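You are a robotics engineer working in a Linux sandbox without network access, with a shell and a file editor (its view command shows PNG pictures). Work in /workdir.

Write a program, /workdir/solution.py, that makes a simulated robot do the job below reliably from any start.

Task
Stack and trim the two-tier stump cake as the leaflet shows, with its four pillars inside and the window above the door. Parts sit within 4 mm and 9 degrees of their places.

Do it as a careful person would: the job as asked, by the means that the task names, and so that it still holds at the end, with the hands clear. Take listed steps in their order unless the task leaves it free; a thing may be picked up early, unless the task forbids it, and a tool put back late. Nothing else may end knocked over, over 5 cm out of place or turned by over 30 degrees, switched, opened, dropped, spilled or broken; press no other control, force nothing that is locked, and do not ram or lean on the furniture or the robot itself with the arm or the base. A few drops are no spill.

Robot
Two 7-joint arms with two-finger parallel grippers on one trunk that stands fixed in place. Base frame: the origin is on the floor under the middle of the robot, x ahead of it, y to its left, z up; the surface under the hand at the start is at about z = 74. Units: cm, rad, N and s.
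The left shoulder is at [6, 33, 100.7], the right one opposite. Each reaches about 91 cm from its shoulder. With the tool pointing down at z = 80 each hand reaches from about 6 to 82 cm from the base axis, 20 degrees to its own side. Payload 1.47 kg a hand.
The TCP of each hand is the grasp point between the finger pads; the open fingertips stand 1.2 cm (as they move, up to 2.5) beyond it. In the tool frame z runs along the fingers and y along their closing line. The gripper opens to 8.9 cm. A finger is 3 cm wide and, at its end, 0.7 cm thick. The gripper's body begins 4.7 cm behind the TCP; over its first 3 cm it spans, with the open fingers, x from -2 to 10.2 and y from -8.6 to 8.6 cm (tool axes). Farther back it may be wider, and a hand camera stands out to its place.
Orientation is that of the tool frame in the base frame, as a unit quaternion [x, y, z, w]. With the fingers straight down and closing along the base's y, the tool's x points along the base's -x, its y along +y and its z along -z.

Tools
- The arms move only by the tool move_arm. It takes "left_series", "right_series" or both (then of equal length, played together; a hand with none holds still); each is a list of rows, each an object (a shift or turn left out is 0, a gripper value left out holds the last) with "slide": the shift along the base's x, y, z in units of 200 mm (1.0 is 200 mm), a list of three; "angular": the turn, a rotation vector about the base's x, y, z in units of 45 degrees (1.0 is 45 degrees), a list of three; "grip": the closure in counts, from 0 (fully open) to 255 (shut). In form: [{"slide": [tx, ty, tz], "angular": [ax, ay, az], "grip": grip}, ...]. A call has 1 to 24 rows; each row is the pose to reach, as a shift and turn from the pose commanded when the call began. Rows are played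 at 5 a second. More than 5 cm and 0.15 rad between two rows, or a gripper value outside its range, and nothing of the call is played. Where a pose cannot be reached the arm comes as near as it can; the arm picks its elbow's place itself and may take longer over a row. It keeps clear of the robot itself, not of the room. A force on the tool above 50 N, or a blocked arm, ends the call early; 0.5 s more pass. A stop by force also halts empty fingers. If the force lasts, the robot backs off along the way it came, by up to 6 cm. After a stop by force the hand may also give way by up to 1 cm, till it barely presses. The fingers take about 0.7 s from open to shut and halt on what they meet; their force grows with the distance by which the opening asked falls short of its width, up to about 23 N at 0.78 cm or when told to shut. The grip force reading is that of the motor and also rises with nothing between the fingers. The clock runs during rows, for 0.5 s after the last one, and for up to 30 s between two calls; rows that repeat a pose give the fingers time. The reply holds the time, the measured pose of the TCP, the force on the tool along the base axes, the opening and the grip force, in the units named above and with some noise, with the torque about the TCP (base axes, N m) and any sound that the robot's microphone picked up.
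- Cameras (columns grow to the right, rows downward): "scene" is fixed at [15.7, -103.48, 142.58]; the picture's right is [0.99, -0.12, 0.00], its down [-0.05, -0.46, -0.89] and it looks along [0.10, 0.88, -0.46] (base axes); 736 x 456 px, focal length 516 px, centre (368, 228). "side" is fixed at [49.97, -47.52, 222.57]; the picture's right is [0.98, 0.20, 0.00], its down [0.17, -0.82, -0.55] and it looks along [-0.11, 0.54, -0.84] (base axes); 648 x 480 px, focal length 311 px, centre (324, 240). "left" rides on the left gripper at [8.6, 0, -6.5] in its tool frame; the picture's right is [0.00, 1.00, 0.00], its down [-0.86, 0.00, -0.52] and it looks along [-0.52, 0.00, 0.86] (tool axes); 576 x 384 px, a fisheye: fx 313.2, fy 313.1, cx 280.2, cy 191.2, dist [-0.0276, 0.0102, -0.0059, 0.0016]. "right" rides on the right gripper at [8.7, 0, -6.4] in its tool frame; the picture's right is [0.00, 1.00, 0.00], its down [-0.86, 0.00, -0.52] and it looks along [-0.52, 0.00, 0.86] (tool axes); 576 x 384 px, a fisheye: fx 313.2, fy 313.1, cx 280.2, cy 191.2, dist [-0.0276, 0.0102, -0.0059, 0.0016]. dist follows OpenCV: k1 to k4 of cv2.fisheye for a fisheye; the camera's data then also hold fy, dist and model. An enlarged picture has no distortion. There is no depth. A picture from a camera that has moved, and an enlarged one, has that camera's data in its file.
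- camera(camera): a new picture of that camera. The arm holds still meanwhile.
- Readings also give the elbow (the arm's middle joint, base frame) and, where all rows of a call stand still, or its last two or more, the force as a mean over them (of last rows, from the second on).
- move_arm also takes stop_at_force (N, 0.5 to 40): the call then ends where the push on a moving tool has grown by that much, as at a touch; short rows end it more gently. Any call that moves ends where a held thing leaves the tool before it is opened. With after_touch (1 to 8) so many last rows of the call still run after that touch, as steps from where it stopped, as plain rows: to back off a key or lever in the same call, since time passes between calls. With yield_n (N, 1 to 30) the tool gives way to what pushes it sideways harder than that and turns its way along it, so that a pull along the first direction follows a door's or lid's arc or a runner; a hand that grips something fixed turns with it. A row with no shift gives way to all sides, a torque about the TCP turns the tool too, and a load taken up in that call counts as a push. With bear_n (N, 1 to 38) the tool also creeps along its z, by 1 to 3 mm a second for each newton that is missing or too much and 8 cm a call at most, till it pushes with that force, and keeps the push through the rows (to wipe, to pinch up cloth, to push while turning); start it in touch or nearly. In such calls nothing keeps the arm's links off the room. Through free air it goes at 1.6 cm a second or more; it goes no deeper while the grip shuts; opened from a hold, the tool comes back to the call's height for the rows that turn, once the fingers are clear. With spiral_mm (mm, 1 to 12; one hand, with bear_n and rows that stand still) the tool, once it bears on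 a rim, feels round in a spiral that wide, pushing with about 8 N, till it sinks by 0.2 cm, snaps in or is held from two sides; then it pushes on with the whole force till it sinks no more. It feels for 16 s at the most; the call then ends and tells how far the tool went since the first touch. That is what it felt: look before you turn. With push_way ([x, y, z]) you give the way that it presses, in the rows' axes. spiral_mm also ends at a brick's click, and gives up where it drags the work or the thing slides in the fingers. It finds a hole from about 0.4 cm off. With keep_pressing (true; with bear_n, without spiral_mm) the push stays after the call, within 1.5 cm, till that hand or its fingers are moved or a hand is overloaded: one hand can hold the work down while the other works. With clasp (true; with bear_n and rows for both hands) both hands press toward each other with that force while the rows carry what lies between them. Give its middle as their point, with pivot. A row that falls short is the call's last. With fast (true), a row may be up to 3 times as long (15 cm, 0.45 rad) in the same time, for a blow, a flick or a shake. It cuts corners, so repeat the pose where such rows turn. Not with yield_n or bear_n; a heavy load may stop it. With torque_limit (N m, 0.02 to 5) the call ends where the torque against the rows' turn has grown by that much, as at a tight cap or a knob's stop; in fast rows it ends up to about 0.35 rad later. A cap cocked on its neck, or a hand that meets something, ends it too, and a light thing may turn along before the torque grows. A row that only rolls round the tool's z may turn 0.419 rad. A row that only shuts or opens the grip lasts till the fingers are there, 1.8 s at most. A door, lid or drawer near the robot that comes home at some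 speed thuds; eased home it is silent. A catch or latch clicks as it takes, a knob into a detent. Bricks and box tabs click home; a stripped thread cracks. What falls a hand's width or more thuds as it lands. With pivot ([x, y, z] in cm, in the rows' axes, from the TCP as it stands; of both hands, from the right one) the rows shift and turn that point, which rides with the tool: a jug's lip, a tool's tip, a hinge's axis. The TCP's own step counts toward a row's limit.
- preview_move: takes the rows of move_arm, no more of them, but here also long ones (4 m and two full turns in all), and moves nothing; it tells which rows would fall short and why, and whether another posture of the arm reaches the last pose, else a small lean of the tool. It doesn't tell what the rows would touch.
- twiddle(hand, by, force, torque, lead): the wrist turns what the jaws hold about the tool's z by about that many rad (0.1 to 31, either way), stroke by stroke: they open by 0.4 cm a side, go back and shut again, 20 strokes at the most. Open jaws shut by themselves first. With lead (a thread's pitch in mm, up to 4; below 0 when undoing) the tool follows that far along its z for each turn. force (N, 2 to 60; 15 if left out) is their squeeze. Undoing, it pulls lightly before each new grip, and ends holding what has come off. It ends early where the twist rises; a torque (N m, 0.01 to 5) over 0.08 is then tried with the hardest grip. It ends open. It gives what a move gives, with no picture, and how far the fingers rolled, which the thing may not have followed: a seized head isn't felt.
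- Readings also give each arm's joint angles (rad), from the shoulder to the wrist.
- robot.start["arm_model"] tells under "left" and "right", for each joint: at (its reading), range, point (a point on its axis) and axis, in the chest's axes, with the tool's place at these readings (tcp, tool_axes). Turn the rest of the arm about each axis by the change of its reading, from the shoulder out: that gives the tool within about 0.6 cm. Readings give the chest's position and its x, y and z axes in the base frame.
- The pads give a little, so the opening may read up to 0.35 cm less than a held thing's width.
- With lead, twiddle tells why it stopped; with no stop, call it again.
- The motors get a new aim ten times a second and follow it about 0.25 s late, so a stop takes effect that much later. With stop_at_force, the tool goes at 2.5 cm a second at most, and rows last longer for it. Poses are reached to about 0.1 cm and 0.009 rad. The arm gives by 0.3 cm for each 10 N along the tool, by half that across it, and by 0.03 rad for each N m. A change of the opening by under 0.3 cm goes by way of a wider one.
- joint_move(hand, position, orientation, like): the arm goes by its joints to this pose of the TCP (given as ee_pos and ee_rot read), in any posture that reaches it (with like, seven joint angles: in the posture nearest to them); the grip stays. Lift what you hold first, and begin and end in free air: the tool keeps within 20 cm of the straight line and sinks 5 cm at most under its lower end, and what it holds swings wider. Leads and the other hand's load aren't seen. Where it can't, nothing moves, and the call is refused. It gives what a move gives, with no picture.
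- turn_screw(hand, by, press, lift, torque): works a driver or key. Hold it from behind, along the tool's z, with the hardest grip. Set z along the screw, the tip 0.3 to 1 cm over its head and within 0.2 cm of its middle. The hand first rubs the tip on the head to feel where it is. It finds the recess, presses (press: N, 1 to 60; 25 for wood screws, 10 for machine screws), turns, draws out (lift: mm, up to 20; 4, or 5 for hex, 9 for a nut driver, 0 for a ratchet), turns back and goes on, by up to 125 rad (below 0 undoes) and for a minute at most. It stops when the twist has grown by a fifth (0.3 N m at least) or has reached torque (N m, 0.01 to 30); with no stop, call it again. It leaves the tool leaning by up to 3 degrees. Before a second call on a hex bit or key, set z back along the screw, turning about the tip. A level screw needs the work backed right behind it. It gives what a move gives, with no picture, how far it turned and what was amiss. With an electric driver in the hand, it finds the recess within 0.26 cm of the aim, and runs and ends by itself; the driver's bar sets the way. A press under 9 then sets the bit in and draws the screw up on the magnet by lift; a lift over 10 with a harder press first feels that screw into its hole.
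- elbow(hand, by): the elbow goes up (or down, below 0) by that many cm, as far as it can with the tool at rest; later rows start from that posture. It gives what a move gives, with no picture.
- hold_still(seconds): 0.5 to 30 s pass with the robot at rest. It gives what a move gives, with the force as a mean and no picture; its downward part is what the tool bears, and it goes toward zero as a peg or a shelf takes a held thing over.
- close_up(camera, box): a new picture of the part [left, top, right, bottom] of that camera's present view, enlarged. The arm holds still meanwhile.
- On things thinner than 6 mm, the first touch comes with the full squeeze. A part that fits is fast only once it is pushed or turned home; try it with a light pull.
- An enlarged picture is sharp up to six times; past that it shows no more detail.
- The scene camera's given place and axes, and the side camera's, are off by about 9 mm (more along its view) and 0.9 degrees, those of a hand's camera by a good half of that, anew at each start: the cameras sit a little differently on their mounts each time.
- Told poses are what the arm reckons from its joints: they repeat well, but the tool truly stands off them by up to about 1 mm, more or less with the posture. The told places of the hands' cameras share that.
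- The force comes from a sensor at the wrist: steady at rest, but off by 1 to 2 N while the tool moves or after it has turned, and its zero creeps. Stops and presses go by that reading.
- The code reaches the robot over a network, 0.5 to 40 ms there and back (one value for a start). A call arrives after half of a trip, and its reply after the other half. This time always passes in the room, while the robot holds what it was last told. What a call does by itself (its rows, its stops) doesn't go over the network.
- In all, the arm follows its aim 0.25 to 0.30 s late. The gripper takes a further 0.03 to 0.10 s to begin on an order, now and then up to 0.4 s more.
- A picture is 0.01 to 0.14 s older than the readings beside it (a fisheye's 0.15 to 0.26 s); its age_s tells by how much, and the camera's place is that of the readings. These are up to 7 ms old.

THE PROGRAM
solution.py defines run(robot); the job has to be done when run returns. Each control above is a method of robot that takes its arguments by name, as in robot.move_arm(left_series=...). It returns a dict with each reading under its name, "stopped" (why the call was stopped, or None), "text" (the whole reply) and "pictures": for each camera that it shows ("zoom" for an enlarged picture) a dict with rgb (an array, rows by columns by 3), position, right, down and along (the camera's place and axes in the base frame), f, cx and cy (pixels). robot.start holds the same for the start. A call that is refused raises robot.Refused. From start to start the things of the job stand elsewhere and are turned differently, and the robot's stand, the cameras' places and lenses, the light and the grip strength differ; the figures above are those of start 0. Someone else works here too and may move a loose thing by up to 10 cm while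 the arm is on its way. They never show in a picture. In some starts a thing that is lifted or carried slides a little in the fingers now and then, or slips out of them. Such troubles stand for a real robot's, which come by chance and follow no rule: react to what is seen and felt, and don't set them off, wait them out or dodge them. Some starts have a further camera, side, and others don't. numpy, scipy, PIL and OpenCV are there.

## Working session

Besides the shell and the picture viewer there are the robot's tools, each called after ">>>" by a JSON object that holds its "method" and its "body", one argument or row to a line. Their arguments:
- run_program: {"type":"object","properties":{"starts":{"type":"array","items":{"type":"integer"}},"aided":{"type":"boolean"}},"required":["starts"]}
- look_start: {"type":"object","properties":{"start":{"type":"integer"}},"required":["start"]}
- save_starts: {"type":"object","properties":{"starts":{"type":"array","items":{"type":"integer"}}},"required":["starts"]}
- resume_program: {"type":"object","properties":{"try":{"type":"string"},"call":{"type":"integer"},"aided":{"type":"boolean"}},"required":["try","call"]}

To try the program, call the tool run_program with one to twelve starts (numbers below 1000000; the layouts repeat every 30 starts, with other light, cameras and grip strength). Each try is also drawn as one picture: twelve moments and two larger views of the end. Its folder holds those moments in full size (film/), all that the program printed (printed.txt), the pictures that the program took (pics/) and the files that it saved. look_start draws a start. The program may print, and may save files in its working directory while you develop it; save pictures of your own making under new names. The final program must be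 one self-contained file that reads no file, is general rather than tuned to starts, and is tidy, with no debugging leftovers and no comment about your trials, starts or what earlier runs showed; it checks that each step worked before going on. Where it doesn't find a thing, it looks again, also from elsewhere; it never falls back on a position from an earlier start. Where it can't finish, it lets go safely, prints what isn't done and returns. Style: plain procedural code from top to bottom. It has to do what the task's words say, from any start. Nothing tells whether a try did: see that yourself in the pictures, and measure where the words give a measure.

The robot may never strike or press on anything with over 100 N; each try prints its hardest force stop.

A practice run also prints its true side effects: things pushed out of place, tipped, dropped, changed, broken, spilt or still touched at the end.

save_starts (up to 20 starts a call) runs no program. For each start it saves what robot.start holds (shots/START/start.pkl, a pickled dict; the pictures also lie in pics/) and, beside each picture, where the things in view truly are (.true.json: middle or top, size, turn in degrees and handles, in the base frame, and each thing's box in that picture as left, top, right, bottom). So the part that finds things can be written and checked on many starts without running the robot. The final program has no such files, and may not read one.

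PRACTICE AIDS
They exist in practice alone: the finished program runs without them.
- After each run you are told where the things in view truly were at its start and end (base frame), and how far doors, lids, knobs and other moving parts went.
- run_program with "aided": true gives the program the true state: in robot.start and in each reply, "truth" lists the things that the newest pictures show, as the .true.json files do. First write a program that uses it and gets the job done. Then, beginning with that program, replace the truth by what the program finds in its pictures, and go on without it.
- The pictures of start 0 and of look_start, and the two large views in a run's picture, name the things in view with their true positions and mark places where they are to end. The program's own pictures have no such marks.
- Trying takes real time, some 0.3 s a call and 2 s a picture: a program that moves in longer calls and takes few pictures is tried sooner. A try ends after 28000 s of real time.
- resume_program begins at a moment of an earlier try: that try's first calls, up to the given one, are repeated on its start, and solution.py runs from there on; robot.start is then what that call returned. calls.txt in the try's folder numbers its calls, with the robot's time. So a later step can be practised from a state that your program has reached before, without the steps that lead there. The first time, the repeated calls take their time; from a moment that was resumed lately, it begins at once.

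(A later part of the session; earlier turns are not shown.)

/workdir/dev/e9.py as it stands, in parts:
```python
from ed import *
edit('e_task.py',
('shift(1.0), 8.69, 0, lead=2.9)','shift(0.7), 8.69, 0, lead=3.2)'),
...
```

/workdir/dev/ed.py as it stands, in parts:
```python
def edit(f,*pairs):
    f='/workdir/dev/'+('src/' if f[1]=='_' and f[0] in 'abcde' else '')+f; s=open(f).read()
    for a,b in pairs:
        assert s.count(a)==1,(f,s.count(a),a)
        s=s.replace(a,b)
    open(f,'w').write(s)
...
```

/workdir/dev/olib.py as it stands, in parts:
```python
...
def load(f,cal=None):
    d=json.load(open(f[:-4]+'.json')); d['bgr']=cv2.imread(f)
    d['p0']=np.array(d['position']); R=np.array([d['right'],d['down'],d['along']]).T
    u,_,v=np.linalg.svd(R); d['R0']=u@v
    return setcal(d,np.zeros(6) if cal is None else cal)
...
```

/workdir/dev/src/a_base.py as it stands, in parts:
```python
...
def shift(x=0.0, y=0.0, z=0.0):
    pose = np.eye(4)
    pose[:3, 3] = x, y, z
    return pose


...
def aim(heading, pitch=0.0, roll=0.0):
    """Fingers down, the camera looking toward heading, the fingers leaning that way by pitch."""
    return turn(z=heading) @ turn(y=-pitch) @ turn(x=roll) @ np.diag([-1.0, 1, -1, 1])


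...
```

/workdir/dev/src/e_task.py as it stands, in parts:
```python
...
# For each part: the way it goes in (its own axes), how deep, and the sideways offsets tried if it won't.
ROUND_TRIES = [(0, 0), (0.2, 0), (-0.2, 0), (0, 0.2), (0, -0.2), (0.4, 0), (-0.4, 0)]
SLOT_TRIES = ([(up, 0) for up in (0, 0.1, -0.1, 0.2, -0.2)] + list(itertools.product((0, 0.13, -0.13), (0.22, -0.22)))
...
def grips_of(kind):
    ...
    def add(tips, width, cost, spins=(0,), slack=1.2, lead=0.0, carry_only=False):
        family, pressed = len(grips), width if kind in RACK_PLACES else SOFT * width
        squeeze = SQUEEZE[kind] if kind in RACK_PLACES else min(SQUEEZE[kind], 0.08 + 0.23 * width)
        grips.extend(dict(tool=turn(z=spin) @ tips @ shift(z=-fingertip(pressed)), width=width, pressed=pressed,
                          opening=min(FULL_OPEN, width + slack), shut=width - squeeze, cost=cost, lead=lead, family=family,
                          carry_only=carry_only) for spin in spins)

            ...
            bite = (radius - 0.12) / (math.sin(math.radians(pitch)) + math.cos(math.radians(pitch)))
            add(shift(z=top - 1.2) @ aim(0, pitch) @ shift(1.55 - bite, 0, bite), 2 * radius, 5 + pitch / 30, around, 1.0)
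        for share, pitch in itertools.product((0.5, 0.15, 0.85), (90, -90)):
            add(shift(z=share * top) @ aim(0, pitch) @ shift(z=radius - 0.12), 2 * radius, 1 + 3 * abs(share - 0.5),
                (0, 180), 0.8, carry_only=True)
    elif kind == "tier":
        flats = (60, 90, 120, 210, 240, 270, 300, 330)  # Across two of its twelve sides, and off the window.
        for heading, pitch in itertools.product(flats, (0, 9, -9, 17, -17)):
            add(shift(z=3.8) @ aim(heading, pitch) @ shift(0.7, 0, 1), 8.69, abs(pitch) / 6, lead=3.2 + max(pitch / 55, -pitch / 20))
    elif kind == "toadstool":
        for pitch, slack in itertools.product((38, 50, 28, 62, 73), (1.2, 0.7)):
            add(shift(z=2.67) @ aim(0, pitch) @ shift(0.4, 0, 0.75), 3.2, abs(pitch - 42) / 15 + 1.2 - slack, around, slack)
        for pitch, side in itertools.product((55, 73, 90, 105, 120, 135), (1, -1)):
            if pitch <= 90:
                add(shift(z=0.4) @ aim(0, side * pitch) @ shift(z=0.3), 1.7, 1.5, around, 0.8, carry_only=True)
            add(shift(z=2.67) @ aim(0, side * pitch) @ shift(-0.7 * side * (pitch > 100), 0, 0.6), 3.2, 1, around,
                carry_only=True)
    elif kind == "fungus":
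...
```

```bash
cd /workdir; cat dev/src/d_find.py
```

```text
# ---------------------------------------------------------------- finding the things

CELL = 0.2
HOLES = {"cake": [(PILLAR_HOLES, 1.09), (TOADSTOOL_HOLES, 0.46)], "tier": [(CANDLE_HOLES, 0.625)]}
# For each look of a loose part: the turns in which it can rest, and the usual area of its first colour.
RESTING = {
    "door": [turn(x=angle) for angle in (0, -43, 112)] + [turn(y=angle) for angle in (-90, 90)],
    "fungus": [turn()] + [turn(y=90) @ turn(z=angle) for angle in (-26, -154, 90)],
    "upturned": [turn(y=180)],
    "toadstool": [turn(x=73), turn(), turn(x=160)],
    "candle": [turn(x=90)],
    "pillar": [turn(x=90)],
}
AREAS = {"door": 14.0, "fungus": 5.5, "upturned": 4.0, "toadstool": 5.5}


def add_thing(kind, pose=None, shape=None, base=None):
    thing = dict(kind=kind, pose=pose, shape=shape or SHAPES[kind], base=base,
                 held=None, done=False, rough=False, lost=None, moves=0, pushes=0, misses=[])
    state["things"].append(thing)
    return thing


def things_of(*kinds):
    return [thing for thing in state["things"] if thing["kind"] in kinds]


def move_thing(thing, pose):
    """Gives a thing a new pose and takes along what stands on it."""
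    for rider in state["things"]:
        if rider["base"] is thing:
            move_thing(rider, pose @ inv(thing["pose"]) @ rider["pose"])
    thing["pose"] = pose


def grid_of(xs, ys, cell=CELL):
    x, y = np.meshgrid(np.arange(*xs, cell), np.arange(*ys, cell))
    return np.stack([x, y, 0 * x], -1)


def from_above(pic, image, grid, height, bodies=()):
    """A picture's image laid on a level plane, and where that plane is in plain sight."""
    points, eye = grid + (0, 0, height), pic["pose"][:3, 3]
    pixels, sights = project(pic, points), (points[::3, ::3] - eye).reshape(-1, 3)
    lengths = norm(sights, axis=1)
    free = cast(pic["fingers"] + list(bodies), eye, sights / lengths[:, None])[1] > lengths - 0.5
    free = free.reshape(points[::3, ::3].shape[:2]).repeat(3, 0).repeat(3, 1)[:grid.shape[0], :grid.shape[1]]
    return sample(image, pixels), free & within(pic, pixels)


def mean_of(layers, least=1):
    """The mean of (image, in sight) pairs, counting at least so many of them."""
    return sum(image * seen for image, seen in layers) / np.maximum(sum(seen * 1.0 for _, seen in layers), least)


def colour_map(pics, colour, grid, heights, bodies=()):
    return mean_of([from_above(pic, likeness(pic, colour), grid, z, bodies) for pic in pics for z in heights])


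def hole_map(pics, radius, grid, height):
    """How much each place on a plane looks like a dark hole of a radius."""
    disc = cv2.getStructuringElement(cv2.MORPH_ELLIPSE, (2 * round(radius / CELL) + 5,) * 2)
    layers = []
    for pic in pics:
        bright, seen = from_above(pic, np.log(pic["rgb"][..., 0] + 12), grid, height)
        darker = cv2.morphologyEx(bright, cv2.MORPH_BLACKHAT, disc).clip(0, 0.9)
        layers.append((cv2.GaussianBlur(darker, (0, 0), 0.55 * radius / CELL), seen))
    return np.sqrt(mean_of(layers))


def best_match(layers, grid, yaws):
    """The level pose at which the (map, spots, weight) layers have the highest mean, and that mean."""
    best, pad, (rows, columns) = (-1.0, None), round(10 / CELL), grid.shape[:2]
    padded = [np.pad(image * weight / len(spots), pad).astype(np.float32) for image, spots, weight in layers]
    for yaw in yaws:
        total = np.zeros((rows, columns), np.float32)
        for image, (_, spots, _) in zip(padded, layers):
            for i, j in np.round(np.array(spots) @ turn(z=yaw)[:2, :2].T / CELL + pad).astype(int):
                total += image[j:j + rows, i:i + columns]
        if total.max() > best[0]:
            best = total.max(), shift(*grid.reshape(-1, 3)[total.argmax()]) @ turn(z=yaw)
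    return best[1], best[0] / sum(weight for _, _, weight in layers)


def find_tier(kind, pics, grid, heights, yaws=np.arange(0, 360, 2.5)):
    """The large or the small tier by the pattern of its holes, with its top at one of some heights."""
    found = []
    for height in heights:
        layers = [(hole_map(pics, radius, grid, height), spots, len(spots)) for spots, radius in HOLES[kind]]
        if kind == "tier":
            moss = cv2.dilate(colour_map(pics, "moss", grid, [height]), np.ones((3, 3)))
            layers.append((moss, lathe([(3.95, 0)], sides=16)[:, :2], 2))
        pose, score = best_match(layers, grid, yaws)
        found.append((shift(z=height - (TIER_HEIGHT if kind == "tier" else 0)) @ pose, score))
    return max(found, key=lambda entry: entry[1])


def find_rack(pics, grid, rack):
    """The rack, by what stands in it and by its empty holes. None if it isn't seen."""
    riders = [thing for thing in state["things"] if thing["base"] is rack]
    bodies, table = obstacles(rack, *riders), state["table"]
    layers = [(np.maximum(colour_map(pics, SHAPES[kind][0]["colour"], grid, table + np.array(heights), bodies),
                          hole_map(pics, radius, grid, table + RACK_TOP)), RACK_PLACES[kind], weight)
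              for kind, heights, radius, weight in (("pillar", (4, 6, 8), 1.05, 2), ("candle", (3.5, 5, 6.3), 0.55, 3))]
    pose, score = best_match(layers, grid, np.arange(0, 360, 2.0))
    shape = rack["shape"] + [moved(piece, inv(rack["pose"]) @ thing["pose"]) for thing in riders for piece in thing["shape"]]
    return fit(pics, shape, shift(z=table) @ pose, (1, 1, 0.01, 0.03, 0.03, 3), bodies)[0] if score > 0.35 else None


def find_leaflet(pics, cake):
    """The middle of the leaflet's lower edge: where a white sheet, 42 wide, rises behind the cake."""
    def whiteness(grid):
        layers = [from_above(pic, likeness(pic, "white"), grid, state["table"], obstacles(*things_of("room"))) for pic in pics]
        seen = np.any([seen for _, seen in layers], axis=0)
        return ndimage.uniform_filter1d(seen * np.minimum(mean_of(layers) - 0.25, 0.25), 85, axis=0)[50:-50]

    x, y = cake["pose"][:2, 3]
    grid = grid_of((x + 5, x + 40), (y - 40, y + 40), 0.5)
    x = grid[0, 14 + ndimage.correlate1d(whiteness(grid), [0] * 2 + [-1] * 6 + [0.7] * 9).max(0)[14:-14].argmax(), 0]
    slope = grid_of((x + 0.5, x + 5), (y - 40, y + 40), 0.5)
    slope[..., 2] = (slope[..., 0] - x) * 27 / 18.3
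    return shift(x, slope[50 + whiteness(slope).mean(1).argmax(), 0, 1], state["table"])


def find_boards(pics, grid):
    """The flat marble boards, as low slabs that the fingers should keep off."""
    bodies = obstacles(*things_of("board", "door", "fungus", "toadstool"))
    grey = colour_map(pics, "white", grid, [state["table"] + 0.8], bodies) > 0.45
    grey = cv2.morphologyEx(grey.astype(np.uint8), cv2.MORPH_CLOSE, np.ones((5, 5)))
    grey = cv2.morphologyEx(grey, cv2.MORPH_OPEN, cv2.getStructuringElement(cv2.MORPH_ELLIPSE, (13, 13)))
    boards = []
    for contour in cv2.findContours(grey, cv2.RETR_EXTERNAL, cv2.CHAIN_APPROX_SIMPLE)[0]:
        (i, j), sides, yaw = cv2.minAreaRect(contour)
        a, b = (np.array(sides) + 1) * CELL / 2
        if 4 < min(a, b) < 6.5 and max(a, b) < 14:
            pose = shift(grid[0, 0, 0] + i * CELL, grid[0, 0, 1] + j * CELL, state["table"]) @ turn(z=yaw)
            boards.append((pose, [solid("board", box((-a, a), (-b, b), (0, 0.8)))]))
    return boards


def on_table(point, margin=0.0):
    """Whether a point is over the part of the table that the arms can serve."""
    return margin - 44 < point[0] - things_of("room")[0]["pose"][0, 3] < 19.5 - margin and abs(point[1]) < 72 - margin


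def blobs(pic, kind):
    """Places of the patches in a picture that have the colour and about the size of a loose part."""
    patches = cv2.morphologyEx((likeness(pic, SHAPES[kind][0]["colour"]) > 0.5).astype(np.uint8),
                               cv2.MORPH_OPEN, np.ones((2, 2) if pic["dist"] is not None else (5, 5)))
    count, _, sizes, middles = cv2.connectedComponentsWithStats(patches)
    if count < 2:
        return []
    eye, rays = pic["pose"][:3, 3], rays_of(pic, middles[1:])
    bodies = obstacles(*[thing for thing in things_of(*RESTING) if not thing["done"] and not thing["base"]])
    first, far = cast(bodies + pic["fingers"], eye, rays)
    found = []
    for thing in things_of(kind):
        if thing["done"] or thing["base"]:
            first[norm(np.cross(rays, apply(thing["pose"], thing["shape"][0]["middle"]) - eye), axis=1) < 2] = -1
    for ray, index, distance, pixels in zip(rays, first, far, sizes[1:, cv2.CC_STAT_AREA]):
        if 0 <= index < len(bodies) and bodies[index][1]["colour"] in ("table", "board", "plain", "dark"):
            distance -= (2.5 if kind == "door" else 1.2) / max(0.3, -ray[2])
            share = pixels * (distance / pic["f"][0]) ** 2 / AREAS[kind]
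            if 0.2 < share < 1.9 and on_table(eye + ray * distance):
                found.append((eye + ray * distance, min(share, 1.0)))
    return found


def sightings(pics, kind):
    """The places where pictures show a loose part that isn't yet done, the likeliest first."""
    groups = []
    for point, weight in sorted((blob for pic in pics for blob in blobs(pic, kind)), key=lambda blob: -blob[1]):
        group = next((group for group in groups if norm(group[0][0][:2] - point[:2]) < 3), None)
        if group is None:
            groups.append([(point, weight)])
        else:
            group.append((point, weight))
    groups.sort(key=lambda group: -sum(weight ** 2 for _, weight in group))
    return [np.average([point for point, _ in group], 0, [weight for _, weight in group]) for group in groups]


def ground_of(grid, bodies):
    """A grid laid over the tops of some solids and into the rack's holes."""
    eye, rack = np.array([50, 0, 1e4]), things_of("rack")[0]
    sights = (grid + (0, 0, state["table"]) - eye).reshape(-1, 3)
    rays = sights / norm(sights, axis=1, keepdims=True)
    tops = (eye[2] + rays[:, 2] * cast(bodies, eye, rays)[1]).clip(state["table"]).reshape(grid.shape[:2])
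    for place in apply(rack["pose"], [(x, y, 0) for places in RACK_PLACES.values() for x, y in places]):
        tops[(norm(grid[..., :2] - place[:2], axis=2) < 1.4) & (tops < place[2] + RACK_TOP + 0.1)] = place[2] + RACK_FLOOR
    return np.dstack([grid[..., :2], tops])


def circling(image, radius):
    """A map's values at eight places around each of its cells."""
    return [np.roll(image, (j, i), (0, 1)) for i, j in np.round(lathe([(radius / CELL, 0)], sides=8)[:, :2]).astype(int)]


def find_standing(kind, pics, grid):
    """The (pose, score) of places where a pillar's bright rim or a candle's shaft shows that it stands on end."""
    bodies, total, views = obstacles(), 0, 0
    ground = ground_of(grid, bodies)
    for pic in pics:
        if kind == "pillar":
            white, seen = from_above(pic, likeness(pic, "white"), ground, 9.15, bodies)
            bright = from_above(pic, np.log(pic["rgb"].mean(2) + 12), ground, 9.15)[0]
            rim, white = (circling(cv2.dilate(image, np.ones((2, 2))), 0.8) for image in (bright, white))
            score = ((np.min(rim, 0) - np.max(circling(bright, 0.25), 0)) / 0.6).clip(0, 1) * np.mean(white, 0)
        else:
            layers = [from_above(pic, likeness(pic, "yellow", True), ground, z, bodies) for z in (2.6, 3.9, 5.2, 6.5)]
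            shaft, seen = mean_of(layers), np.all([seen for _, seen in layers], 0)
            score = (shaft - np.mean(circling(shaft, 1.2), 0)).clip(0)
        total, views = total + cv2.dilate(score * seen, np.ones((3, 3))), views + seen
    scores = cv2.blur(total / np.sqrt(np.maximum(views, 2)), (3, 3)) / 1.6
    peaks = (scores == ndimage.maximum_filter(scores, 15)) & (scores > 0.33)
    return [(shift(*place), score) for place, score in zip(ground[peaks], scores[peaks])
            if clearance(place[None] + (0, 0, 4), bodies) > 0.2]


def find_lying(kind, pics, grid):
    """The (pose, score) of places where a narrow bar of a pillar's or a candle's colour shows that it lies."""
    shape, bodies, found = SHAPES[kind], obstacles(), []
    radius, _, length = shape[0]["corners"].max(0)
    disc = cv2.getStructuringElement(cv2.MORPH_ELLIPSE, (2 * round(radius / CELL) + 7,) * 2)
    along = list(itertools.product(np.linspace(-0.45, 0.45, 9) * length, (-radius / 2, radius / 2)))
    beyond = [(-0.7 * length, 0), (0.7 * length, 0)]
    for height in state["table"] + radius + np.array([0, 1, 2, RACK_TOP, CAKE_HEIGHT]):
        layers = []
        for pic in pics:
            blue, seen = from_above(pic, np.log(pic["rgb"][..., 2] + 12), grid, height, bodies)
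            ridge = cv2.morphologyEx(blue, cv2.MORPH_TOPHAT if kind == "pillar" else cv2.MORPH_BLACKHAT, disc)
            layers.append(((ridge / 0.4).clip(0, 1) * from_above(pic, likeness(pic, shape[0]["colour"]), grid, height)[0], seen))
        bars = mean_of(layers, 2)
        for _ in range(2):
            place, score = best_match([(bars, along, 1.5), (bars, beyond, -0.5)], grid, range(0, 180, 6))
            bars[norm(grid - place[:3, 3], axis=2) < length / 2] = 0
            pose = shift(z=height) @ place @ turn(y=90) @ shift(z=-length / 2)
            pose, support = fit(pics, shape, pose, (1, 1, 1, 15, 15, 1), bodies)
            if score * support ** 0.5 > 0.4 and clearance(apply(pose, [shape[0]["middle"]]), bodies) > 0:
                found.append((level_spin(kind, pose), score * support ** 0.5))
    return found


def afloat(shape, pose, slack):
    """1 for a pose that keeps a shape above the table, within slack, and less for one that sinks it."""
    return math.exp(min(0, corners_of(shape, pose)[:, 2].min() + slack - state["table"]) / 2)


def level_spin(kind, pose):
    """A round part's pose, spun about its own axis so that its y axis is level."""
    if kind in ("door", "fungus", "tier") or not 15 < tilt_of(pose) < 172:
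        return pose
    return pose @ turn(z=math.degrees(math.atan2(pose[2, 1], pose[2, 0])))


def recognise(thing, look, pics, middle):
    """The pose of a loose part whose coloured piece is at about middle, and how well it fits."""
    shape, others = SHAPES[look], obstacles(thing, *things_of("room", "board"))
    around, guesses = middle + box(*[(-4.5, 4.5)] * 2, (-1, 1)), []
    for rest in RESTING[look]:
        poses = [shift(*middle) @ turn(z=yaw) @ rest @ shift(*-shape[0]["middle"]) for yaw in range(0, 360, 15)]
        guesses += [(colour_match(pics, shape, pose, others, around) * afloat(shape, pose, 1.5), pose) for pose in poses]
    fits = []
    for _, guess in sorted(guesses, key=lambda guess: -guess[0]):
        if len(fits) < 5 and all(norm(turn_of(guess @ inv(tried))) > 35 for _, _, tried in fits):
            pose, _ = fit(pics, shape, guess, (1, 1, 1, 25, 25, 25), others, reach=1.0)
            pose, support = fit(pics, shape, pose, (1, 1, 1, 25, 25, 25), others, reach=0.4)
            score = support * colour_match(pics, shape, pose, others, around) ** 0.5 * afloat(shape, pose, 0.8)
            fits.append((score, pose, guess))
    score, pose, _ = max(fits, key=lambda entry: entry[0])
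    return level_spin(thing["kind"], pose), score


def inspect(thing):
    """Looks from two or more sides at a loose part and measures it. False if it isn't there."""
    look = "upturned" if thing["kind"] == "fungus" and tilt_of(thing["pose"]) > 110 else thing["kind"]
    point = apply(thing["pose"], SHAPES[look][0]["middle"])
    looks, pics, normal, push = [], [], 0.02 * np.eye(3), 0.02 * point
    while len(pics) < 3 and len(looks) - len(pics) < 2:
        pic = view(HANDS, point + lathe([(5.0, 0)], sides=8), looks, skip=[thing],
                   facing=thing["pose"][:3, 2] if look == "fungus" else (0, 0, 1))
        if not pic:
            break
        looks.append(pic)
        if look == "upturned" and any(norm(place[:2] - point[:2]) < 4.5 for place, _ in blobs(pic, "fungus")):
            thing["pose"] = shift(*thing["pose"][:3, 3]) @ turn(z=heading_of(thing["pose"]) + 180)
            return inspect(thing)
        near = [place for place, _ in blobs(pic, look) if norm(place[:2] - point[:2]) < 4.5]
        if near:
            pics.append(pic)
            eye = pic["pose"][:3, 3]
            ray = min(near, key=lambda place: norm(place - point)) - eye
            across = np.eye(3) - np.outer(ray, ray) / (ray @ ray)
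            normal, push = normal + across, push + across @ eye
            point = np.linalg.solve(normal, push)
        if near and len(pics) > 1:
            pose, score = recognise(thing, look, pics, point)
            if score > (0.65 if len(pics) == 2 else 0.45):
                thing["pose"] = pose
                return True
    return False


def table_grid():
    wall = things_of("room")[0]["pose"][0, 3] + 19.5
    return grid_of((wall - 62, wall - 1), (-72, 72))


def survey():
    """Plain pictures of the whole table, from both hands."""
    wall, pics = things_of("room")[0]["pose"][0, 3] + 19.5, []
    nudge = np.array([(0, 0), (5, -7), (-4, 7)][state["surveys"] % 3])
    state["surveys"] += 1
    for hand in sorted(HANDS, key=lambda hand: abs(tool_of(hand)[1, 3])):
        side = 1 if hand == "left" else -1
        places = [(wall - back, across * side) for back, across in ((42, 14), (20, 34), (42, 46))]
        for place in [thing["lost"] + (4, 8 * side) for thing in state["things"] if thing["lost"] is not None] + places:
            target = np.r_[place + nudge, state["table"]]
            choices = [(abs(math.sin(math.radians(heading))) * 4 + abs(pitch + 15) / 15 + (distance - 36) / 6,
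                        viewpoint(target, distance, heading, pitch))
                       for heading, pitch, distance in itertools.product(range(0, 360, 20), (-15, 0, 15), (36, 42))]
            if go_to_best([hand], choices):
                pics.append(snap(hand))
    return pics


def hole_places(thing):
    """Points around a tier's holes, but for those that something stands over."""
    holes = [piece for piece in thing["shape"] if piece["colour"] == "dark"]
    free = [piece for piece in holes if clearance(apply(thing["pose"], [piece["middle"] + (0, 0, 1)]), obstacles(thing)) > 0]
    return corners_of(free or holes, thing["pose"], 0.8 if len(free) > 2 else 1.2)


def hole_views(hand, cake):
    """Pictures of the cake's holes from many sides, each with the holes' pixels and cm per pixel there."""
    ways = np.array(list(itertools.product(range(0, 360, 30), (-32, -10, 14), (-22, 0, 22), (23, 34))), float)
    marks = np.c_[np.cos(np.radians(ways[:, 0])), np.sin(np.radians(ways[:, 0])), ways[:, 1:] / (28, 28, 14)]
    used, seen = [], []
    while len(seen) < 6 and len(used) < 14:
        middle = apply(cake["pose"], (0, -0.7, 0))
        poses = [viewpoint(middle, distance, heading, pitch, roll) for heading, pitch, roll, distance in ways]
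        novelty = np.min([norm(marks - marks[k], axis=1) for k in used], axis=0) if used else 0 * ways[:, 0]
        if not go_to_best([hand], list(zip(-4 * novelty, poses))):
            break
        used.append(int(np.argmin([norm(pose - tool_of(hand)) for pose in poses])))
        pic = zoom(hand, hole_places(cake))
        grid = grid_of(middle[0] + np.array([-12, 12]), middle[1] + np.array([-12, 12]))
        pose, score = find_tier("cake", [pic], grid, [middle[2]], heading_of(cake["pose"]) + np.arange(-20, 21, 2.5))
        pose, support = fit([pic], cake["shape"], pose, (1, 1, 1, 3, 3, 3), reach=0.4)
        if score > 0.5 and support > 0.92 and norm(pose[:2, 3] - cake["pose"][:2, 3]) < 2.5:
            pixels = project(pic, apply(pose, CAKE_HOLES))
            seen.append((pic, pixels, within(pic, pixels, 20) * norm(middle - pic["pose"][:3, 3]) / pic["f"][0]))
        elif (pose := find_cake([snap(hand)], 0.6)) is not None:  # Only the two small holes tell how it is turned.
            cake["pose"] = pose
    return seen


def calibrate(cake):
    """Finds the cake, how the hand cameras sit and how the joints read off. False if the pictures disagree."""
    seen = {hand: hole_views(hand, cake) for hand in HANDS}
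    likely = np.tile([0.45, 0.45, 0.8] + [0.35] * 3 + [0.06] * 7, 2)

    def errors(x):
        places, misses = apply(cake["pose"] @ shift(*x[:3]) @ turn(z=x[3]), CAKE_HOLES), []
        for hand, own in zip(HANDS, x[4:].reshape(2, 13)):
            for pic, pixels, scale in seen[hand]:
                pose = drift(hand, pic["joints"], own[6:]) @ pic["told"] @ motion(own[:6])
                misses.append((project(dict(pic, pose=pose), places) - pixels) * scale[:, None] / 0.02)
        return np.r_[np.ravel(misses), x[4:] / likely]

    best = least_squares(errors, np.zeros(30))
    if best.cost > 250 or min(len(views) for views in seen.values()) < 4:
        return False
    cake["pose"] = cake["pose"] @ shift(*best.x[:3]) @ turn(z=best.x[3])
    for hand, own in zip(HANDS, best.x[4:].reshape(2, 13)):
        state["mount"][hand], state["bias"][hand] = motion(own[:6]), own[6:]
    return True


def find_cake(pics, least):
    """The large tier by its holes, or by the small tier's once that covers them. None if it scores too low."""
    known, top = things_of("cake")[0]["pose"], state["table"] + CAKE_HEIGHT
    grid, yaws = grid_of((25, 85), (-36, 36)), np.arange(0, 360, 2.5)
    if state["surveys"]:
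        grid = grid_of(known[0, 3] + np.array([-20, 20]), known[1, 3] + np.array([-20, 20]))
        yaws = heading_of(known) + np.arange(-35, 36, 2.5)
    if any(tier["done"] for tier in things_of("tier")):
        pose, score = find_tier("tier", pics, grid, [top + TIER_SEAT[2, 3] + TIER_HEIGHT], yaws)
        pose = pose @ inv(TIER_SEAT)
    else:
        pose, score = find_tier("cake", pics, grid, [top], yaws)
    if score < least:
        return None
    return pose if known is None or norm(pose[:2, 3] - known[:2, 3]) > 1 else known


def find_ring(pics):
    """The pastry ring by its bright rim. None if it isn't seen."""
    grid = table_grid()
    rim = colour_map(pics, "white", grid, [state["table"] + 4], obstacles(*things_of("ring")))
    rim = np.sqrt(cv2.morphologyEx(rim.astype(np.float32), cv2.MORPH_TOPHAT, np.ones((5, 5))).clip(0))
    pose, score = best_match([(rim, lathe([(4.15, 0)])[:, :2], 1)], grid, [0])
    return shift(z=state["table"]) @ pose if score > 0.25 else None


def take_stock():
    """Surveys the table and notes where everything is that isn't yet on the cake."""
    pics, grid = survey(), table_grid()
    room, cake, tier, rack, ring = (things_of(kind)[0] for kind in ("room", "cake", "tier", "rack", "ring"))
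    pose = find_cake(pics, 0.65)
    if pose is not None:
        move_thing(cake, pose)
    if not tier["done"] and not tier["held"]:
        heights = np.array([4, 2.5, 1] + ([0, CAKE_HEIGHT + 0.8] if state["surveys"] > 1 else []))
        pose, score = find_tier("tier", pics, grid, state["table"] + TIER_HEIGHT + heights)
        tier["pose"] = pose if score > 0.52 else None
        if score > 0.52 and abs(pose[2, 3] - state["table"] - 4) < 0.5:
            ring["pose"] = shift(*pose[:2, 3], state["table"])
        elif ring["pose"] is None:
            ring["pose"] = find_ring(pics)
    pose = find_rack(pics, grid, rack)
    if pose is not None:
        move_thing(rack, pose)
    if state["surveys"] == 1:
        room["pose"] = find_leaflet(pics, cake)
    state["things"] = [thing for thing in state["things"] if thing["kind"] != "board"]
    for pose, shape in find_boards(pics, grid):
        add_thing("board", pose, shape)
    for kind in ("door", "fungus", "toadstool", "pillar", "candle"):
        loose = [thing for thing in things_of(kind) if not (thing["done"] or thing["base"] or thing["held"])]
        for thing in loose:
            thing["pose"], thing["rough"] = None, True
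        found = find_standing(kind, pics, grid) + find_lying(kind, pics, grid) if loose and kind in RACK_PLACES else []
        for look in [kind] + ["upturned"] * (kind == "fungus" and state["surveys"] > 1) if loose and kind in AREAS else ():
            for point in sightings(pics, look)[:len(loose) + 2]:
                showing = [pic for pic in pics if any(norm(point - place) < 3.5 for place, _ in blobs(pic, look))]
                found += [recognise(loose[0], look, showing, point)] if showing else []
        places = state["places"][kind] = []
        for pose, _ in sorted(found, key=lambda entry: -entry[1]):
            if all(norm(apply(pose - other, SHAPES[kind][0]["middle"])) > 1.5 for other in places):
                places.append(pose)
        for thing in loose:
            thing["pose"] = places.pop(0) if places else None
```

```bash
cd /workdir; awk '$1>=305 && $1<=345' runs/042_start58/log.txt | cut -c1-200 | head -50; cat dev/raw.py; cat dev/resume.sh; cat dev/ed.py
```

```text
 314   513    recognise -> fungus [40.71, 4.88, 74.56] h-0.0 t0.7 0.98 n2
 314   513  plan_for -> right fam0 c1.7 final True w6.0 pick [40.73, 3.01, 76.55] h-90.1 t175.6 put [53.29, -19.51, 80.15] h-107.2 t176.0
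 323   530   fit grasp+ [0.02, 0.01, 0.01, 0.0, -0.1, 0.1] sup 1.00
 330   541  grasp -> False open 5.95 gf 0.2 at [40.73, 4.89, 74.57] h0.1 t0.7 ERR [-0.06, -0.04, 0.02] yaw 0/0 tilt 1/0
 338   552    recognise -> fungus [43.7, -28.9, 75.39] h-38.5 t1.0 0.96 n2
 338   552  plan_for -> right fam152 c3.2 final True w6.0 pick [42.55, -30.4, 77.57] h-128.6 t175.3 put [53.29, -19.51, 80.35] h-107.2 t176.0
 342   560   fit grasp+ [0.0, 0.0, 0.0, -0.1, -0.0, 0.2] sup 1.00
# raw.py RUN HAND NAME A B : raw calls
import pickle,numpy as np,sys
run,h,name,a,b=sys.argv[1:6]
calls,start=pickle.load(open('/workdir/runs/%s/calls.pkl'%run,'rb'))
for n in range(int(a),int(b)+1):
    c,kw,r=calls[n-1]
    if isinstance(r,tuple): print(n,c,r); continue
    T=[t for t in (r['truth']['things'] if isinstance(r.get('truth'),dict) else r.get('truth',[])) if name in t['name']] if c!='move_arm' else []
    rows=kw.get(h+'_series')
    if rows or c=='joint_move': print(n,kw.get('stop_at_force'),len(rows or []),np.round(np.array(rows[-1].get('slide',[0,0,0]))*20,2) if rows else '',r.get(h+'_ee_pos'),r.get(h+'_wrist_force'),r.get(h+'_opening'),r.get(h+'_grip_force'),'STOP' if r['stopped'] else '')
    else: print(n,c,[(t['centre'],t['tilt']) for t in T])
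#!/bin/bash
# resume.sh STATEFILE [extra.py]
cd /workdir/dev
cat src/*.py wrap.py > ../solution.py; echo "_L['resume']='$(realpath $1)'" >> ../solution.py; [ -n "$2" ] && cat $2 >> ../solution.py
python3 -m py_compile ../solution.py && wc -l ../solution.py
def edit(f,*pairs):
    f='/workdir/dev/'+('src/' if f[1]=='_' and f[0] in 'abcde' else '')+f; s=open(f).read()
    for a,b in pairs:
        assert s.count(a)==1,(f,s.count(a),a)
        s=s.replace(a,b)
    open(f,'w').write(s)
def swap(f,start,end,new):
    f='/workdir/dev/'+('src/' if f[1]=='_' and f[0] in 'abcde' else '')+f; s=open(f).read(); a=s.index(start); b=s.index(end,a+1) if end else len(s)
    open(f,'w').write(s[:a]+new+s[b:])
```

```bash
cd /workdir; python dev/raw.py 042_start58 right fungus 320 331; python - <<'E'
import pickle
calls,start=pickle.load(open('/workdir/runs/042_start58/calls.pkl','rb'))
for n in range(324,331):
    c,kw,r=calls[n-1]
    print(n,c,{k:(v if not k.endswith('series') else v[-1]) for k,v in kw.items()}); print('   ',r['text'][:420].replace('\n',' | '))
E
```

```text
320 None 0  [40.86, 2.4, 89.53] [0.0, -0.4, -1.1] 5.95 0.0 
321 None 4 [-0.1   0.11 -5.98] [40.72, 2.49, 83.54] [0.0, -0.6, -1.3] 5.95 0.1 
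322 None 2 [0 0 0] [40.72, 2.49, 83.55] [-0.1, -0.5, -1.1] 5.95 0.1 
323 close_up [([40.8, 4.8, 74.7], 0), ([43.7, -29.0, 75.5], 0), ([39.4, -37.9, 74.7], 0)]
324 None 2 [ 0.04  0.21 -2.49] [40.78, 2.77, 81.08] [0.2, -0.4, -0.8] 5.95 0.0 
325 4 10 [-0.05  0.22 -3.71] [40.72, 2.99, 77.33] [0.1, 0.0, 0.1] 5.95 0.1 
326 3 8 [ 0.    0.06 -0.76] [40.67, 2.98, 76.54] [-0.1, -0.2, 0.0] 5.95 0.0 
327 None 2 [0 0 0] [40.68, 2.98, 76.62] [0.0, -0.1, -0.3] 3.97 0.2 
328 None 2 [0 0 0] [40.68, 2.99, 76.63] [0.1, 0.1, 0.0] 3.68 0.1 
329 None 2 [0 0 0] [40.68, 2.99, 76.63] [0.0, -0.2, -0.1] 5.95 0.1 
330 None 7 [ 0.05 -0.51  6.98] [40.78, 2.54, 83.57] [0.1, 0.1, -0.2] 5.95 0.2 
331 None 2 [0. 0. 6.] [40.75, 2.61, 89.55] [0.1, 0.1, -0.2] 5.95 0.1 
324 move_arm {'right_series': {'slide': [0.002115658260723663, 0.010524276453953974, -0.12441492293196887], 'angular': [0.0028964679480632275, 0.005015109795426412, 0.007014055929621272]}}
    time_s: 531.4 | left_ee_pos: [32.95, 50.04, 111.95] | left_ee_rot: [1.0, 0.001, -0.002, -0.002] | left_wrist_force: [-1.5, 2.2, 2.6] | left_ft_torque: [-0.34, -0.21, -0.01] | left_opening: 4.96 | left_grip_force: 0.1 | left_joint angles: [-0.532, -0.515, -0.019, 2.082, -0.014, 1.576, -0.548] | left_elbow: [-2.61, 28.1, 128.79] | right_ee_pos: [40.78, 2.77, 81.08] | right_ee_rot: [0.708, -0.705, -0.033, -0.02] | right_wrist_force: [0.2, -0
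325 move_arm {'right_series': {'slide': [-0.002660422692698461, 0.010761788769853698, -0.18538198712592688], 'angular': [0.002826722968847604, -0.008992358444256728, -0.004393387325737268]}, 'stop_at_force': 4}
    time_s: 534.0 | left_ee_pos: [32.96, 50.04, 111.95] | left_ee_rot: [1.0, 0.001, -0.003, -0.002] | left_wrist_force: [-1.6, 2.2, 2.4] | left_ft_torque: [-0.34, -0.23, -0.01] | left_opening: 4.96 | left_grip_force: 0.1 | left_joint angles: [-0.532, -0.515, -0.019, 2.082, -0.014, 1.576, -0.548] | left_elbow: [-2.61, 28.1, 128.79] | right_ee_pos: [40.72, 2.99, 77.33] | right_ee_rot: [-0.705, 0.708, 0.032, 0.026] | right_wrist_force: [0.1, 0.0
326 move_arm {'right_series': {'slide': [0.00013478693246931072, 0.002793461545701037, -0.037860552651208225], 'angular': [-0.006226681980919038, 0.003109467593639524, 0.006807399855517799]}, 'stop_at_force': 3}
    time_s: 536.1 | left_ee_pos: [32.96, 50.04, 111.95] | left_ee_rot: [1.0, 0.001, -0.003, -0.002] | left_wrist_force: [-1.6, 2.3, 2.6] | left_ft_torque: [-0.36, -0.23, -0.01] | left_opening: 4.96 | left_grip_force: 0.0 | left_joint angles: [-0.532, -0.515, -0.019, 2.082, -0.014, 1.576, -0.548] | left_elbow: [-2.61, 28.1, 128.79] | right_ee_pos: [40.67, 2.98, 76.54] | right_ee_rot: [0.708, -0.705, -0.029, -0.023] | right_wrist_force: [-0.1, 
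327 move_arm {'right_series': {'grip': 141}}
    time_s: 537.4 | left_ee_pos: [32.96, 50.04, 111.95] | left_ee_rot: [1.0, 0.001, -0.003, -0.002] | left_wrist_force: [-1.6, 2.4, 2.5] | left_mean force: [-1.65, 2.23, 2.51] | left_ft_torque: [-0.36, -0.24, -0.01] | left_opening: 4.96 | left_grip_force: 0.1 | left_joint angles: [-0.532, -0.515, -0.019, 2.082, -0.014, 1.576, -0.548] | left_elbow: [-2.61, 28.1, 128.79] | right_ee_pos: [40.68, 2.98, 76.62] | right_ee_rot: [0.708, -0.705, -0.02
328 move_arm {'right_series': {'grip': 150}}
    time_s: 538.4 | left_ee_pos: [32.96, 50.04, 111.95] | left_ee_rot: [1.0, 0.001, -0.003, -0.002] | left_wrist_force: [-1.6, 2.2, 2.6] | left_mean force: [-1.72, 2.24, 2.53] | left_ft_torque: [-0.34, -0.24, -0.01] | left_opening: 4.96 | left_grip_force: 0.1 | left_joint angles: [-0.532, -0.515, -0.019, 2.082, -0.014, 1.576, -0.548] | left_elbow: [-2.61, 28.1, 128.79] | right_ee_pos: [40.68, 2.99, 76.63] | right_ee_rot: [0.708, -0.705, -0.02
329 move_arm {'right_series': {'grip': 84}}
    time_s: 539.5 | left_ee_pos: [32.96, 50.04, 111.95] | left_ee_rot: [1.0, 0.001, -0.003, -0.002] | left_wrist_force: [-1.8, 2.2, 2.5] | left_mean force: [-1.72, 2.21, 2.54] | left_ft_torque: [-0.34, -0.26, -0.02] | left_opening: 4.96 | left_grip_force: 0.1 | left_joint angles: [-0.532, -0.515, -0.019, 2.082, -0.014, 1.576, -0.548] | left_elbow: [-2.61, 28.1, 128.79] | right_ee_pos: [40.68, 2.99, 76.63] | right_ee_rot: [0.708, -0.705, -0.02
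330 move_arm {'right_series': {'slide': [0.0026336205138193236, -0.025660163025715433, 0.3490481629753738], 'angular': [-2.6429418056609306e-19, -8.145366686626455e-19, -2.617783839965131e-19]}}
    time_s: 541.4 | left_ee_pos: [32.96, 50.04, 111.95] | left_ee_rot: [1.0, 0.001, -0.003, -0.002] | left_wrist_force: [-1.8, 2.2, 2.6] | left_mean force: [-1.73, 2.16, 2.32] | left_ft_torque: [-0.32, -0.28, -0.01] | left_opening: 4.96 | left_grip_force: 0.1 | left_joint angles: [-0.532, -0.515, -0.019, 2.082, -0.014, 1.576, -0.548] | left_elbow: [-2.61, 28.1, 128.79] | right_ee_pos: [40.78, 2.54, 83.57] | right_ee_rot: [0.708, -0.705, -0.02
```

```bash
cd /workdir; python dev/raw.py 042_start58 right fungus 331 440 | grep "close_up\|camera" | cut -c1-170 | head -30; grep -n "recognise\|fit_part" runs/042_start58/log.txt | awk '$2>=330 && $2<520' | cut -c1-150
```

```text
335 close_up [([41.8, 0.7, 74.7], 0), ([43.7, -29.0, 75.5], 0), ([39.4, -37.9, 74.7], 0)]
338 close_up [([41.8, 0.7, 74.7], 0), ([43.7, -29.0, 75.5], 0), ([39.4, -37.9, 74.7], 0)]
342 close_up [([41.8, 0.7, 74.7], 0), ([43.7, -29.0, 75.5], 0), ([39.4, -37.9, 74.7], 0)]
351 close_up [([41.8, 0.7, 74.7], 0), ([52.8, -6.2, 104.2], 2), ([39.4, -37.9, 74.7], 0)]
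354 close_up [([41.8, 0.7, 74.7], 0), ([52.8, -21.1, 78.8], 3), ([39.4, -37.9, 74.7], 0)]
365 close_up [([41.8, 0.7, 74.7], 0), ([53.9, -17.8, 78.2], 3), ([39.4, -37.9, 74.7], 0)]
369 close_up [([41.8, 0.7, 74.7], 0), ([53.9, -17.8, 78.2], 3), ([39.4, -37.9, 74.7], 0)]
372 close_up [([41.8, 0.7, 74.7], 0), ([53.9, -17.8, 78.2], 3), ([39.4, -37.9, 74.7], 0)]
376 close_up [([41.8, 0.7, 74.7], 0), ([53.9, -17.8, 78.2], 3), ([39.4, -37.9, 74.7], 0)]
385 close_up [([41.8, 0.7, 74.7], 0), ([53.9, -17.8, 78.2], 3), ([59.9, -50.0, 78.7], 1)]
391 close_up [([41.8, 0.7, 74.7], 0), ([53.9, -17.8, 78.2], 3), ([60.1, -50.0, 74.7], 0)]
394 close_up [([41.8, 0.7, 74.7], 0), ([53.9, -17.8, 78.2], 3), ([60.1, -50.0, 74.7], 0)]
398 close_up [([41.8, 0.7, 74.7], 0), ([53.9, -17.8, 78.2], 3), ([60.1, -50.0, 74.7], 0)]
407 close_up [([41.8, 0.7, 74.7], 0), ([53.9, -17.8, 78.2], 3), ([52.5, -6.7, 104.5], 1)]
410 close_up [([41.8, 0.7, 74.7], 0), ([53.9, -17.8, 78.2], 3), ([47.9, -19.2, 81.7], 1)]
418 close_up [([41.8, 0.7, 74.7], 0), ([53.9, -17.8, 78.2], 3), ([50.7, -16.0, 81.0], 3)]
422 close_up [([41.8, 0.7, 74.7], 0), ([53.9, -17.8, 78.2], 3), ([50.7, -16.0, 81.0], 3)]
432 close_up [([41.8, 0.7, 74.7], 0), ([53.9, -17.8, 78.2], 3), ([50.7, -16.0, 81.0], 3)]
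147: 338   552    recognise -> fungus [43.7, -28.9, 75.39] h-38.5 t1.0 0.96 n2
163: 365   597 fit_part === fungus
164: 372   605    recognise -> fungus [39.31, -37.84, 74.52] h-0.1 t0.6 0.96 n2
172: 394   670    recognise -> fungus [59.89, -50.05, 74.5] h89.5 t1.0 0.95 n2
185: 418   714 fit_part === fungus
186: 432   732    recognise -> fungus [41.73, 0.79, 74.58] h4.8 t0.2 0.97 n2
194: 463   784    recognise -> fungus [40.66, 4.78, 74.59] h-0.7 t0.2 0.96 n2
208: 496   845 fit_part === toadstool
209: 506   860    recognise -> toadstool [57.97, 33.65, 74.67] h103.0 t73.6 0.88 n2
```

```bash
cd /workdir/dev; python - <<'E'
from ed import *
edit('e_task.py',
('ROUND_TRIES = [(0, 0), (0.2, 0), (-0.2, 0), (0, 0.2), (0, -0.2), (0.4, 0), (-0.4, 0)]',
 'ROUND_TRIES = ([(0, 0), (0.2, 0), (-0.2, 0), (0, 0.2), (0, -0.2)] + list(itertools.product((0.18, -0.18), (0.16, -0.16)))\n               + [(0.4, 0), (-0.4, 0)])'),
('            add(shift(z=3.8) @ aim(heading, pitch) @ shift(0.7, 0, 1), 8.69, abs(pitch) / 6, lead=3.2 + max(pitch / 55, -pitch / 20))',
 '            add(shift(z=3.8) @ aim(heading, pitch) @ shift(0.7, 0, 1), 8.69, abs(pitch) / 6,\n                lead=3.2 + max(pitch / 55, -pitch / 20))'))
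E
awk 'length>130{print FILENAME": "FNR" "length}' src/*.py
grep -n "fit_part" ../runs/043_start50/log.txt | head -8; ls ../runs/043_start50/state_*
cat > x_relay.py <<'E'
_gc=grip_costs
def grip_costs(thing,pose,grips,hands,placing):
    r=_gc(thing,pose,grips,hands,placing)
    if thing['kind']=='tier' and placing: r['right']=r['right']+np.inf
    if thing['kind']=='tier' and not placing and pose is thing['pose'] and not thing['moves']: r['left']=r['left']+np.inf
    return r
_fp1=fit_part
def fit_part(k,b,s):
    return False if k=='door' else _fp1(k,b,s)
E
```

```text
30:  66    83 fit_part === pillar
42:  94   143 fit_part === pillar
54: 118   183 fit_part === pillar
66: 144   224 fit_part === pillar
82: 167   262 fit_part === tier
109: 207   327 fit_part === door
123: 249   389 fit_part === fungus
138: 286   450 fit_part === fungus
../runs/043_start50/state_0066.pkl
../runs/043_start50/state_0094.pkl
../runs/043_start50/state_0118.pkl
../runs/043_start50/state_0144.pkl
../runs/043_start50/state_0167.pkl
../runs/043_start50/state_0207.pkl
../runs/043_start50/state_0249.pkl
../runs/043_start50/state_0286.pkl
../runs/043_start50/state_0326.pkl
../runs/043_start50/state_0372.pkl
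../runs/043_start50/state_0403.pkl
../runs/043_start50/state_0437.pkl
../runs/043_start50/state_0471.pkl
../runs/043_start50/state_0498.pkl
```

```bash
cd /workdir; dev/resume.sh /workdir/runs/043_start50/state_0167.pkl /workdir/dev/x_relay.py
```

```text
1971 ../solution.py
```

>>> {"method": "resume_program", "body": {
  "try": "043_start50",
  "call": 167,
  "aided": true
}}

```text
start 50: the program ran to its end; ended at 1285 s after 483 calls; force stops 0; side effects: none; picture: runs/044_start50/film.png
truly, at the start (base frame, cm): large stump tier middle [57.5, 9.5, 79.1], turned -91.0 degrees; cake pillar middle [64.8, 50.9, 79.1], turned -90.0 degrees; cake pillar middle [64.9, 45.7, 79.1], turned -90.0 degrees; cake pillar middle [64.9, 40.5, 79.1], turned -90.0 degrees; cake pillar middle [64.9, 35.3, 79.1], turned -90.0 degrees; small stump tier middle [63.9, -20.4, 80.6], turned -86.0 degrees; beeswax candle middle [59.2, 46.0, 78.2], turned -90.0 degrees; beeswax candle middle [59.3, 42.0, 78.2], turned -90.0 degrees; beeswax candle middle [59.3, 38.0, 78.2], turned -90.0 degrees; marzipan toadstool middle [50.1, 47.3, 75.0], turned 16.0 degrees; marzipan toadstool middle [71.0, 35.9, 75.0], turned 1.0 degrees; marzipan shelf fungus middle [51.1, -10.9, 75.5], turned -81.0 degrees; marzipan shelf fungus middle [38.6, -18.2, 74.7], turned -92.0 degrees; marzipan shelf fungus middle [52.4, -19.8, 75.5], turned 110.0 degrees; marzipan fairy door middle [39.5, 11.2, 76.6], turned -134.0 degrees; marble door board middle [48.2, 35.0, 74.4], turned -90.0 degrees
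truly, at the end (base frame, cm): large stump tier middle [57.5, 9.5, 79.1], turned -91.0 degrees; cake pillar middle [61.6, 11.5, 79.8], turned -135.0 degrees; cake pillar middle [61.6, 7.4, 79.8], turned 179.0 degrees; cake pillar middle [57.4, 11.6, 79.8], turned -162.0 degrees; cake pillar middle [57.4, 7.4, 79.8], turned -149.0 degrees; small stump tier middle [63.9, -20.4, 80.6], turned -86.0 degrees; beeswax candle middle [59.2, 46.0, 78.2], turned -90.0 degrees; beeswax candle middle [59.3, 42.0, 78.2], turned -90.0 degrees; beeswax candle middle [59.3, 38.0, 78.2], turned -90.0 degrees; marzipan toadstool middle [50.1, 47.3, 75.0], turned 16.0 degrees; marzipan toadstool middle [71.0, 35.9, 75.0], turned 1.0 degrees; marzipan shelf fungus middle [51.1, -10.9, 75.5], turned -81.0 degrees; marzipan shelf fungus middle [38.6, -18.2, 74.7], turned -92.0 degrees; marzipan shelf fungus middle [52.4, -19.8, 75.5], turned 110.0 degrees; marzipan fairy door middle [39.5, 11.2, 76.6], turned -134.0 degrees; marble door board middle [48.2, 35.0, 74.4], turned -90.0 degrees
Not done: tier, door, fungus, fungus, fungus, toadstool, toadstool, candle, candle, candle
calls 483 sim 1285 real 1135 robot 546 flags 17 ['plan_for -> NONE', 'plan_for -> NONE', 'plan_for -> NONE', 'plan_for -> NONE']
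```

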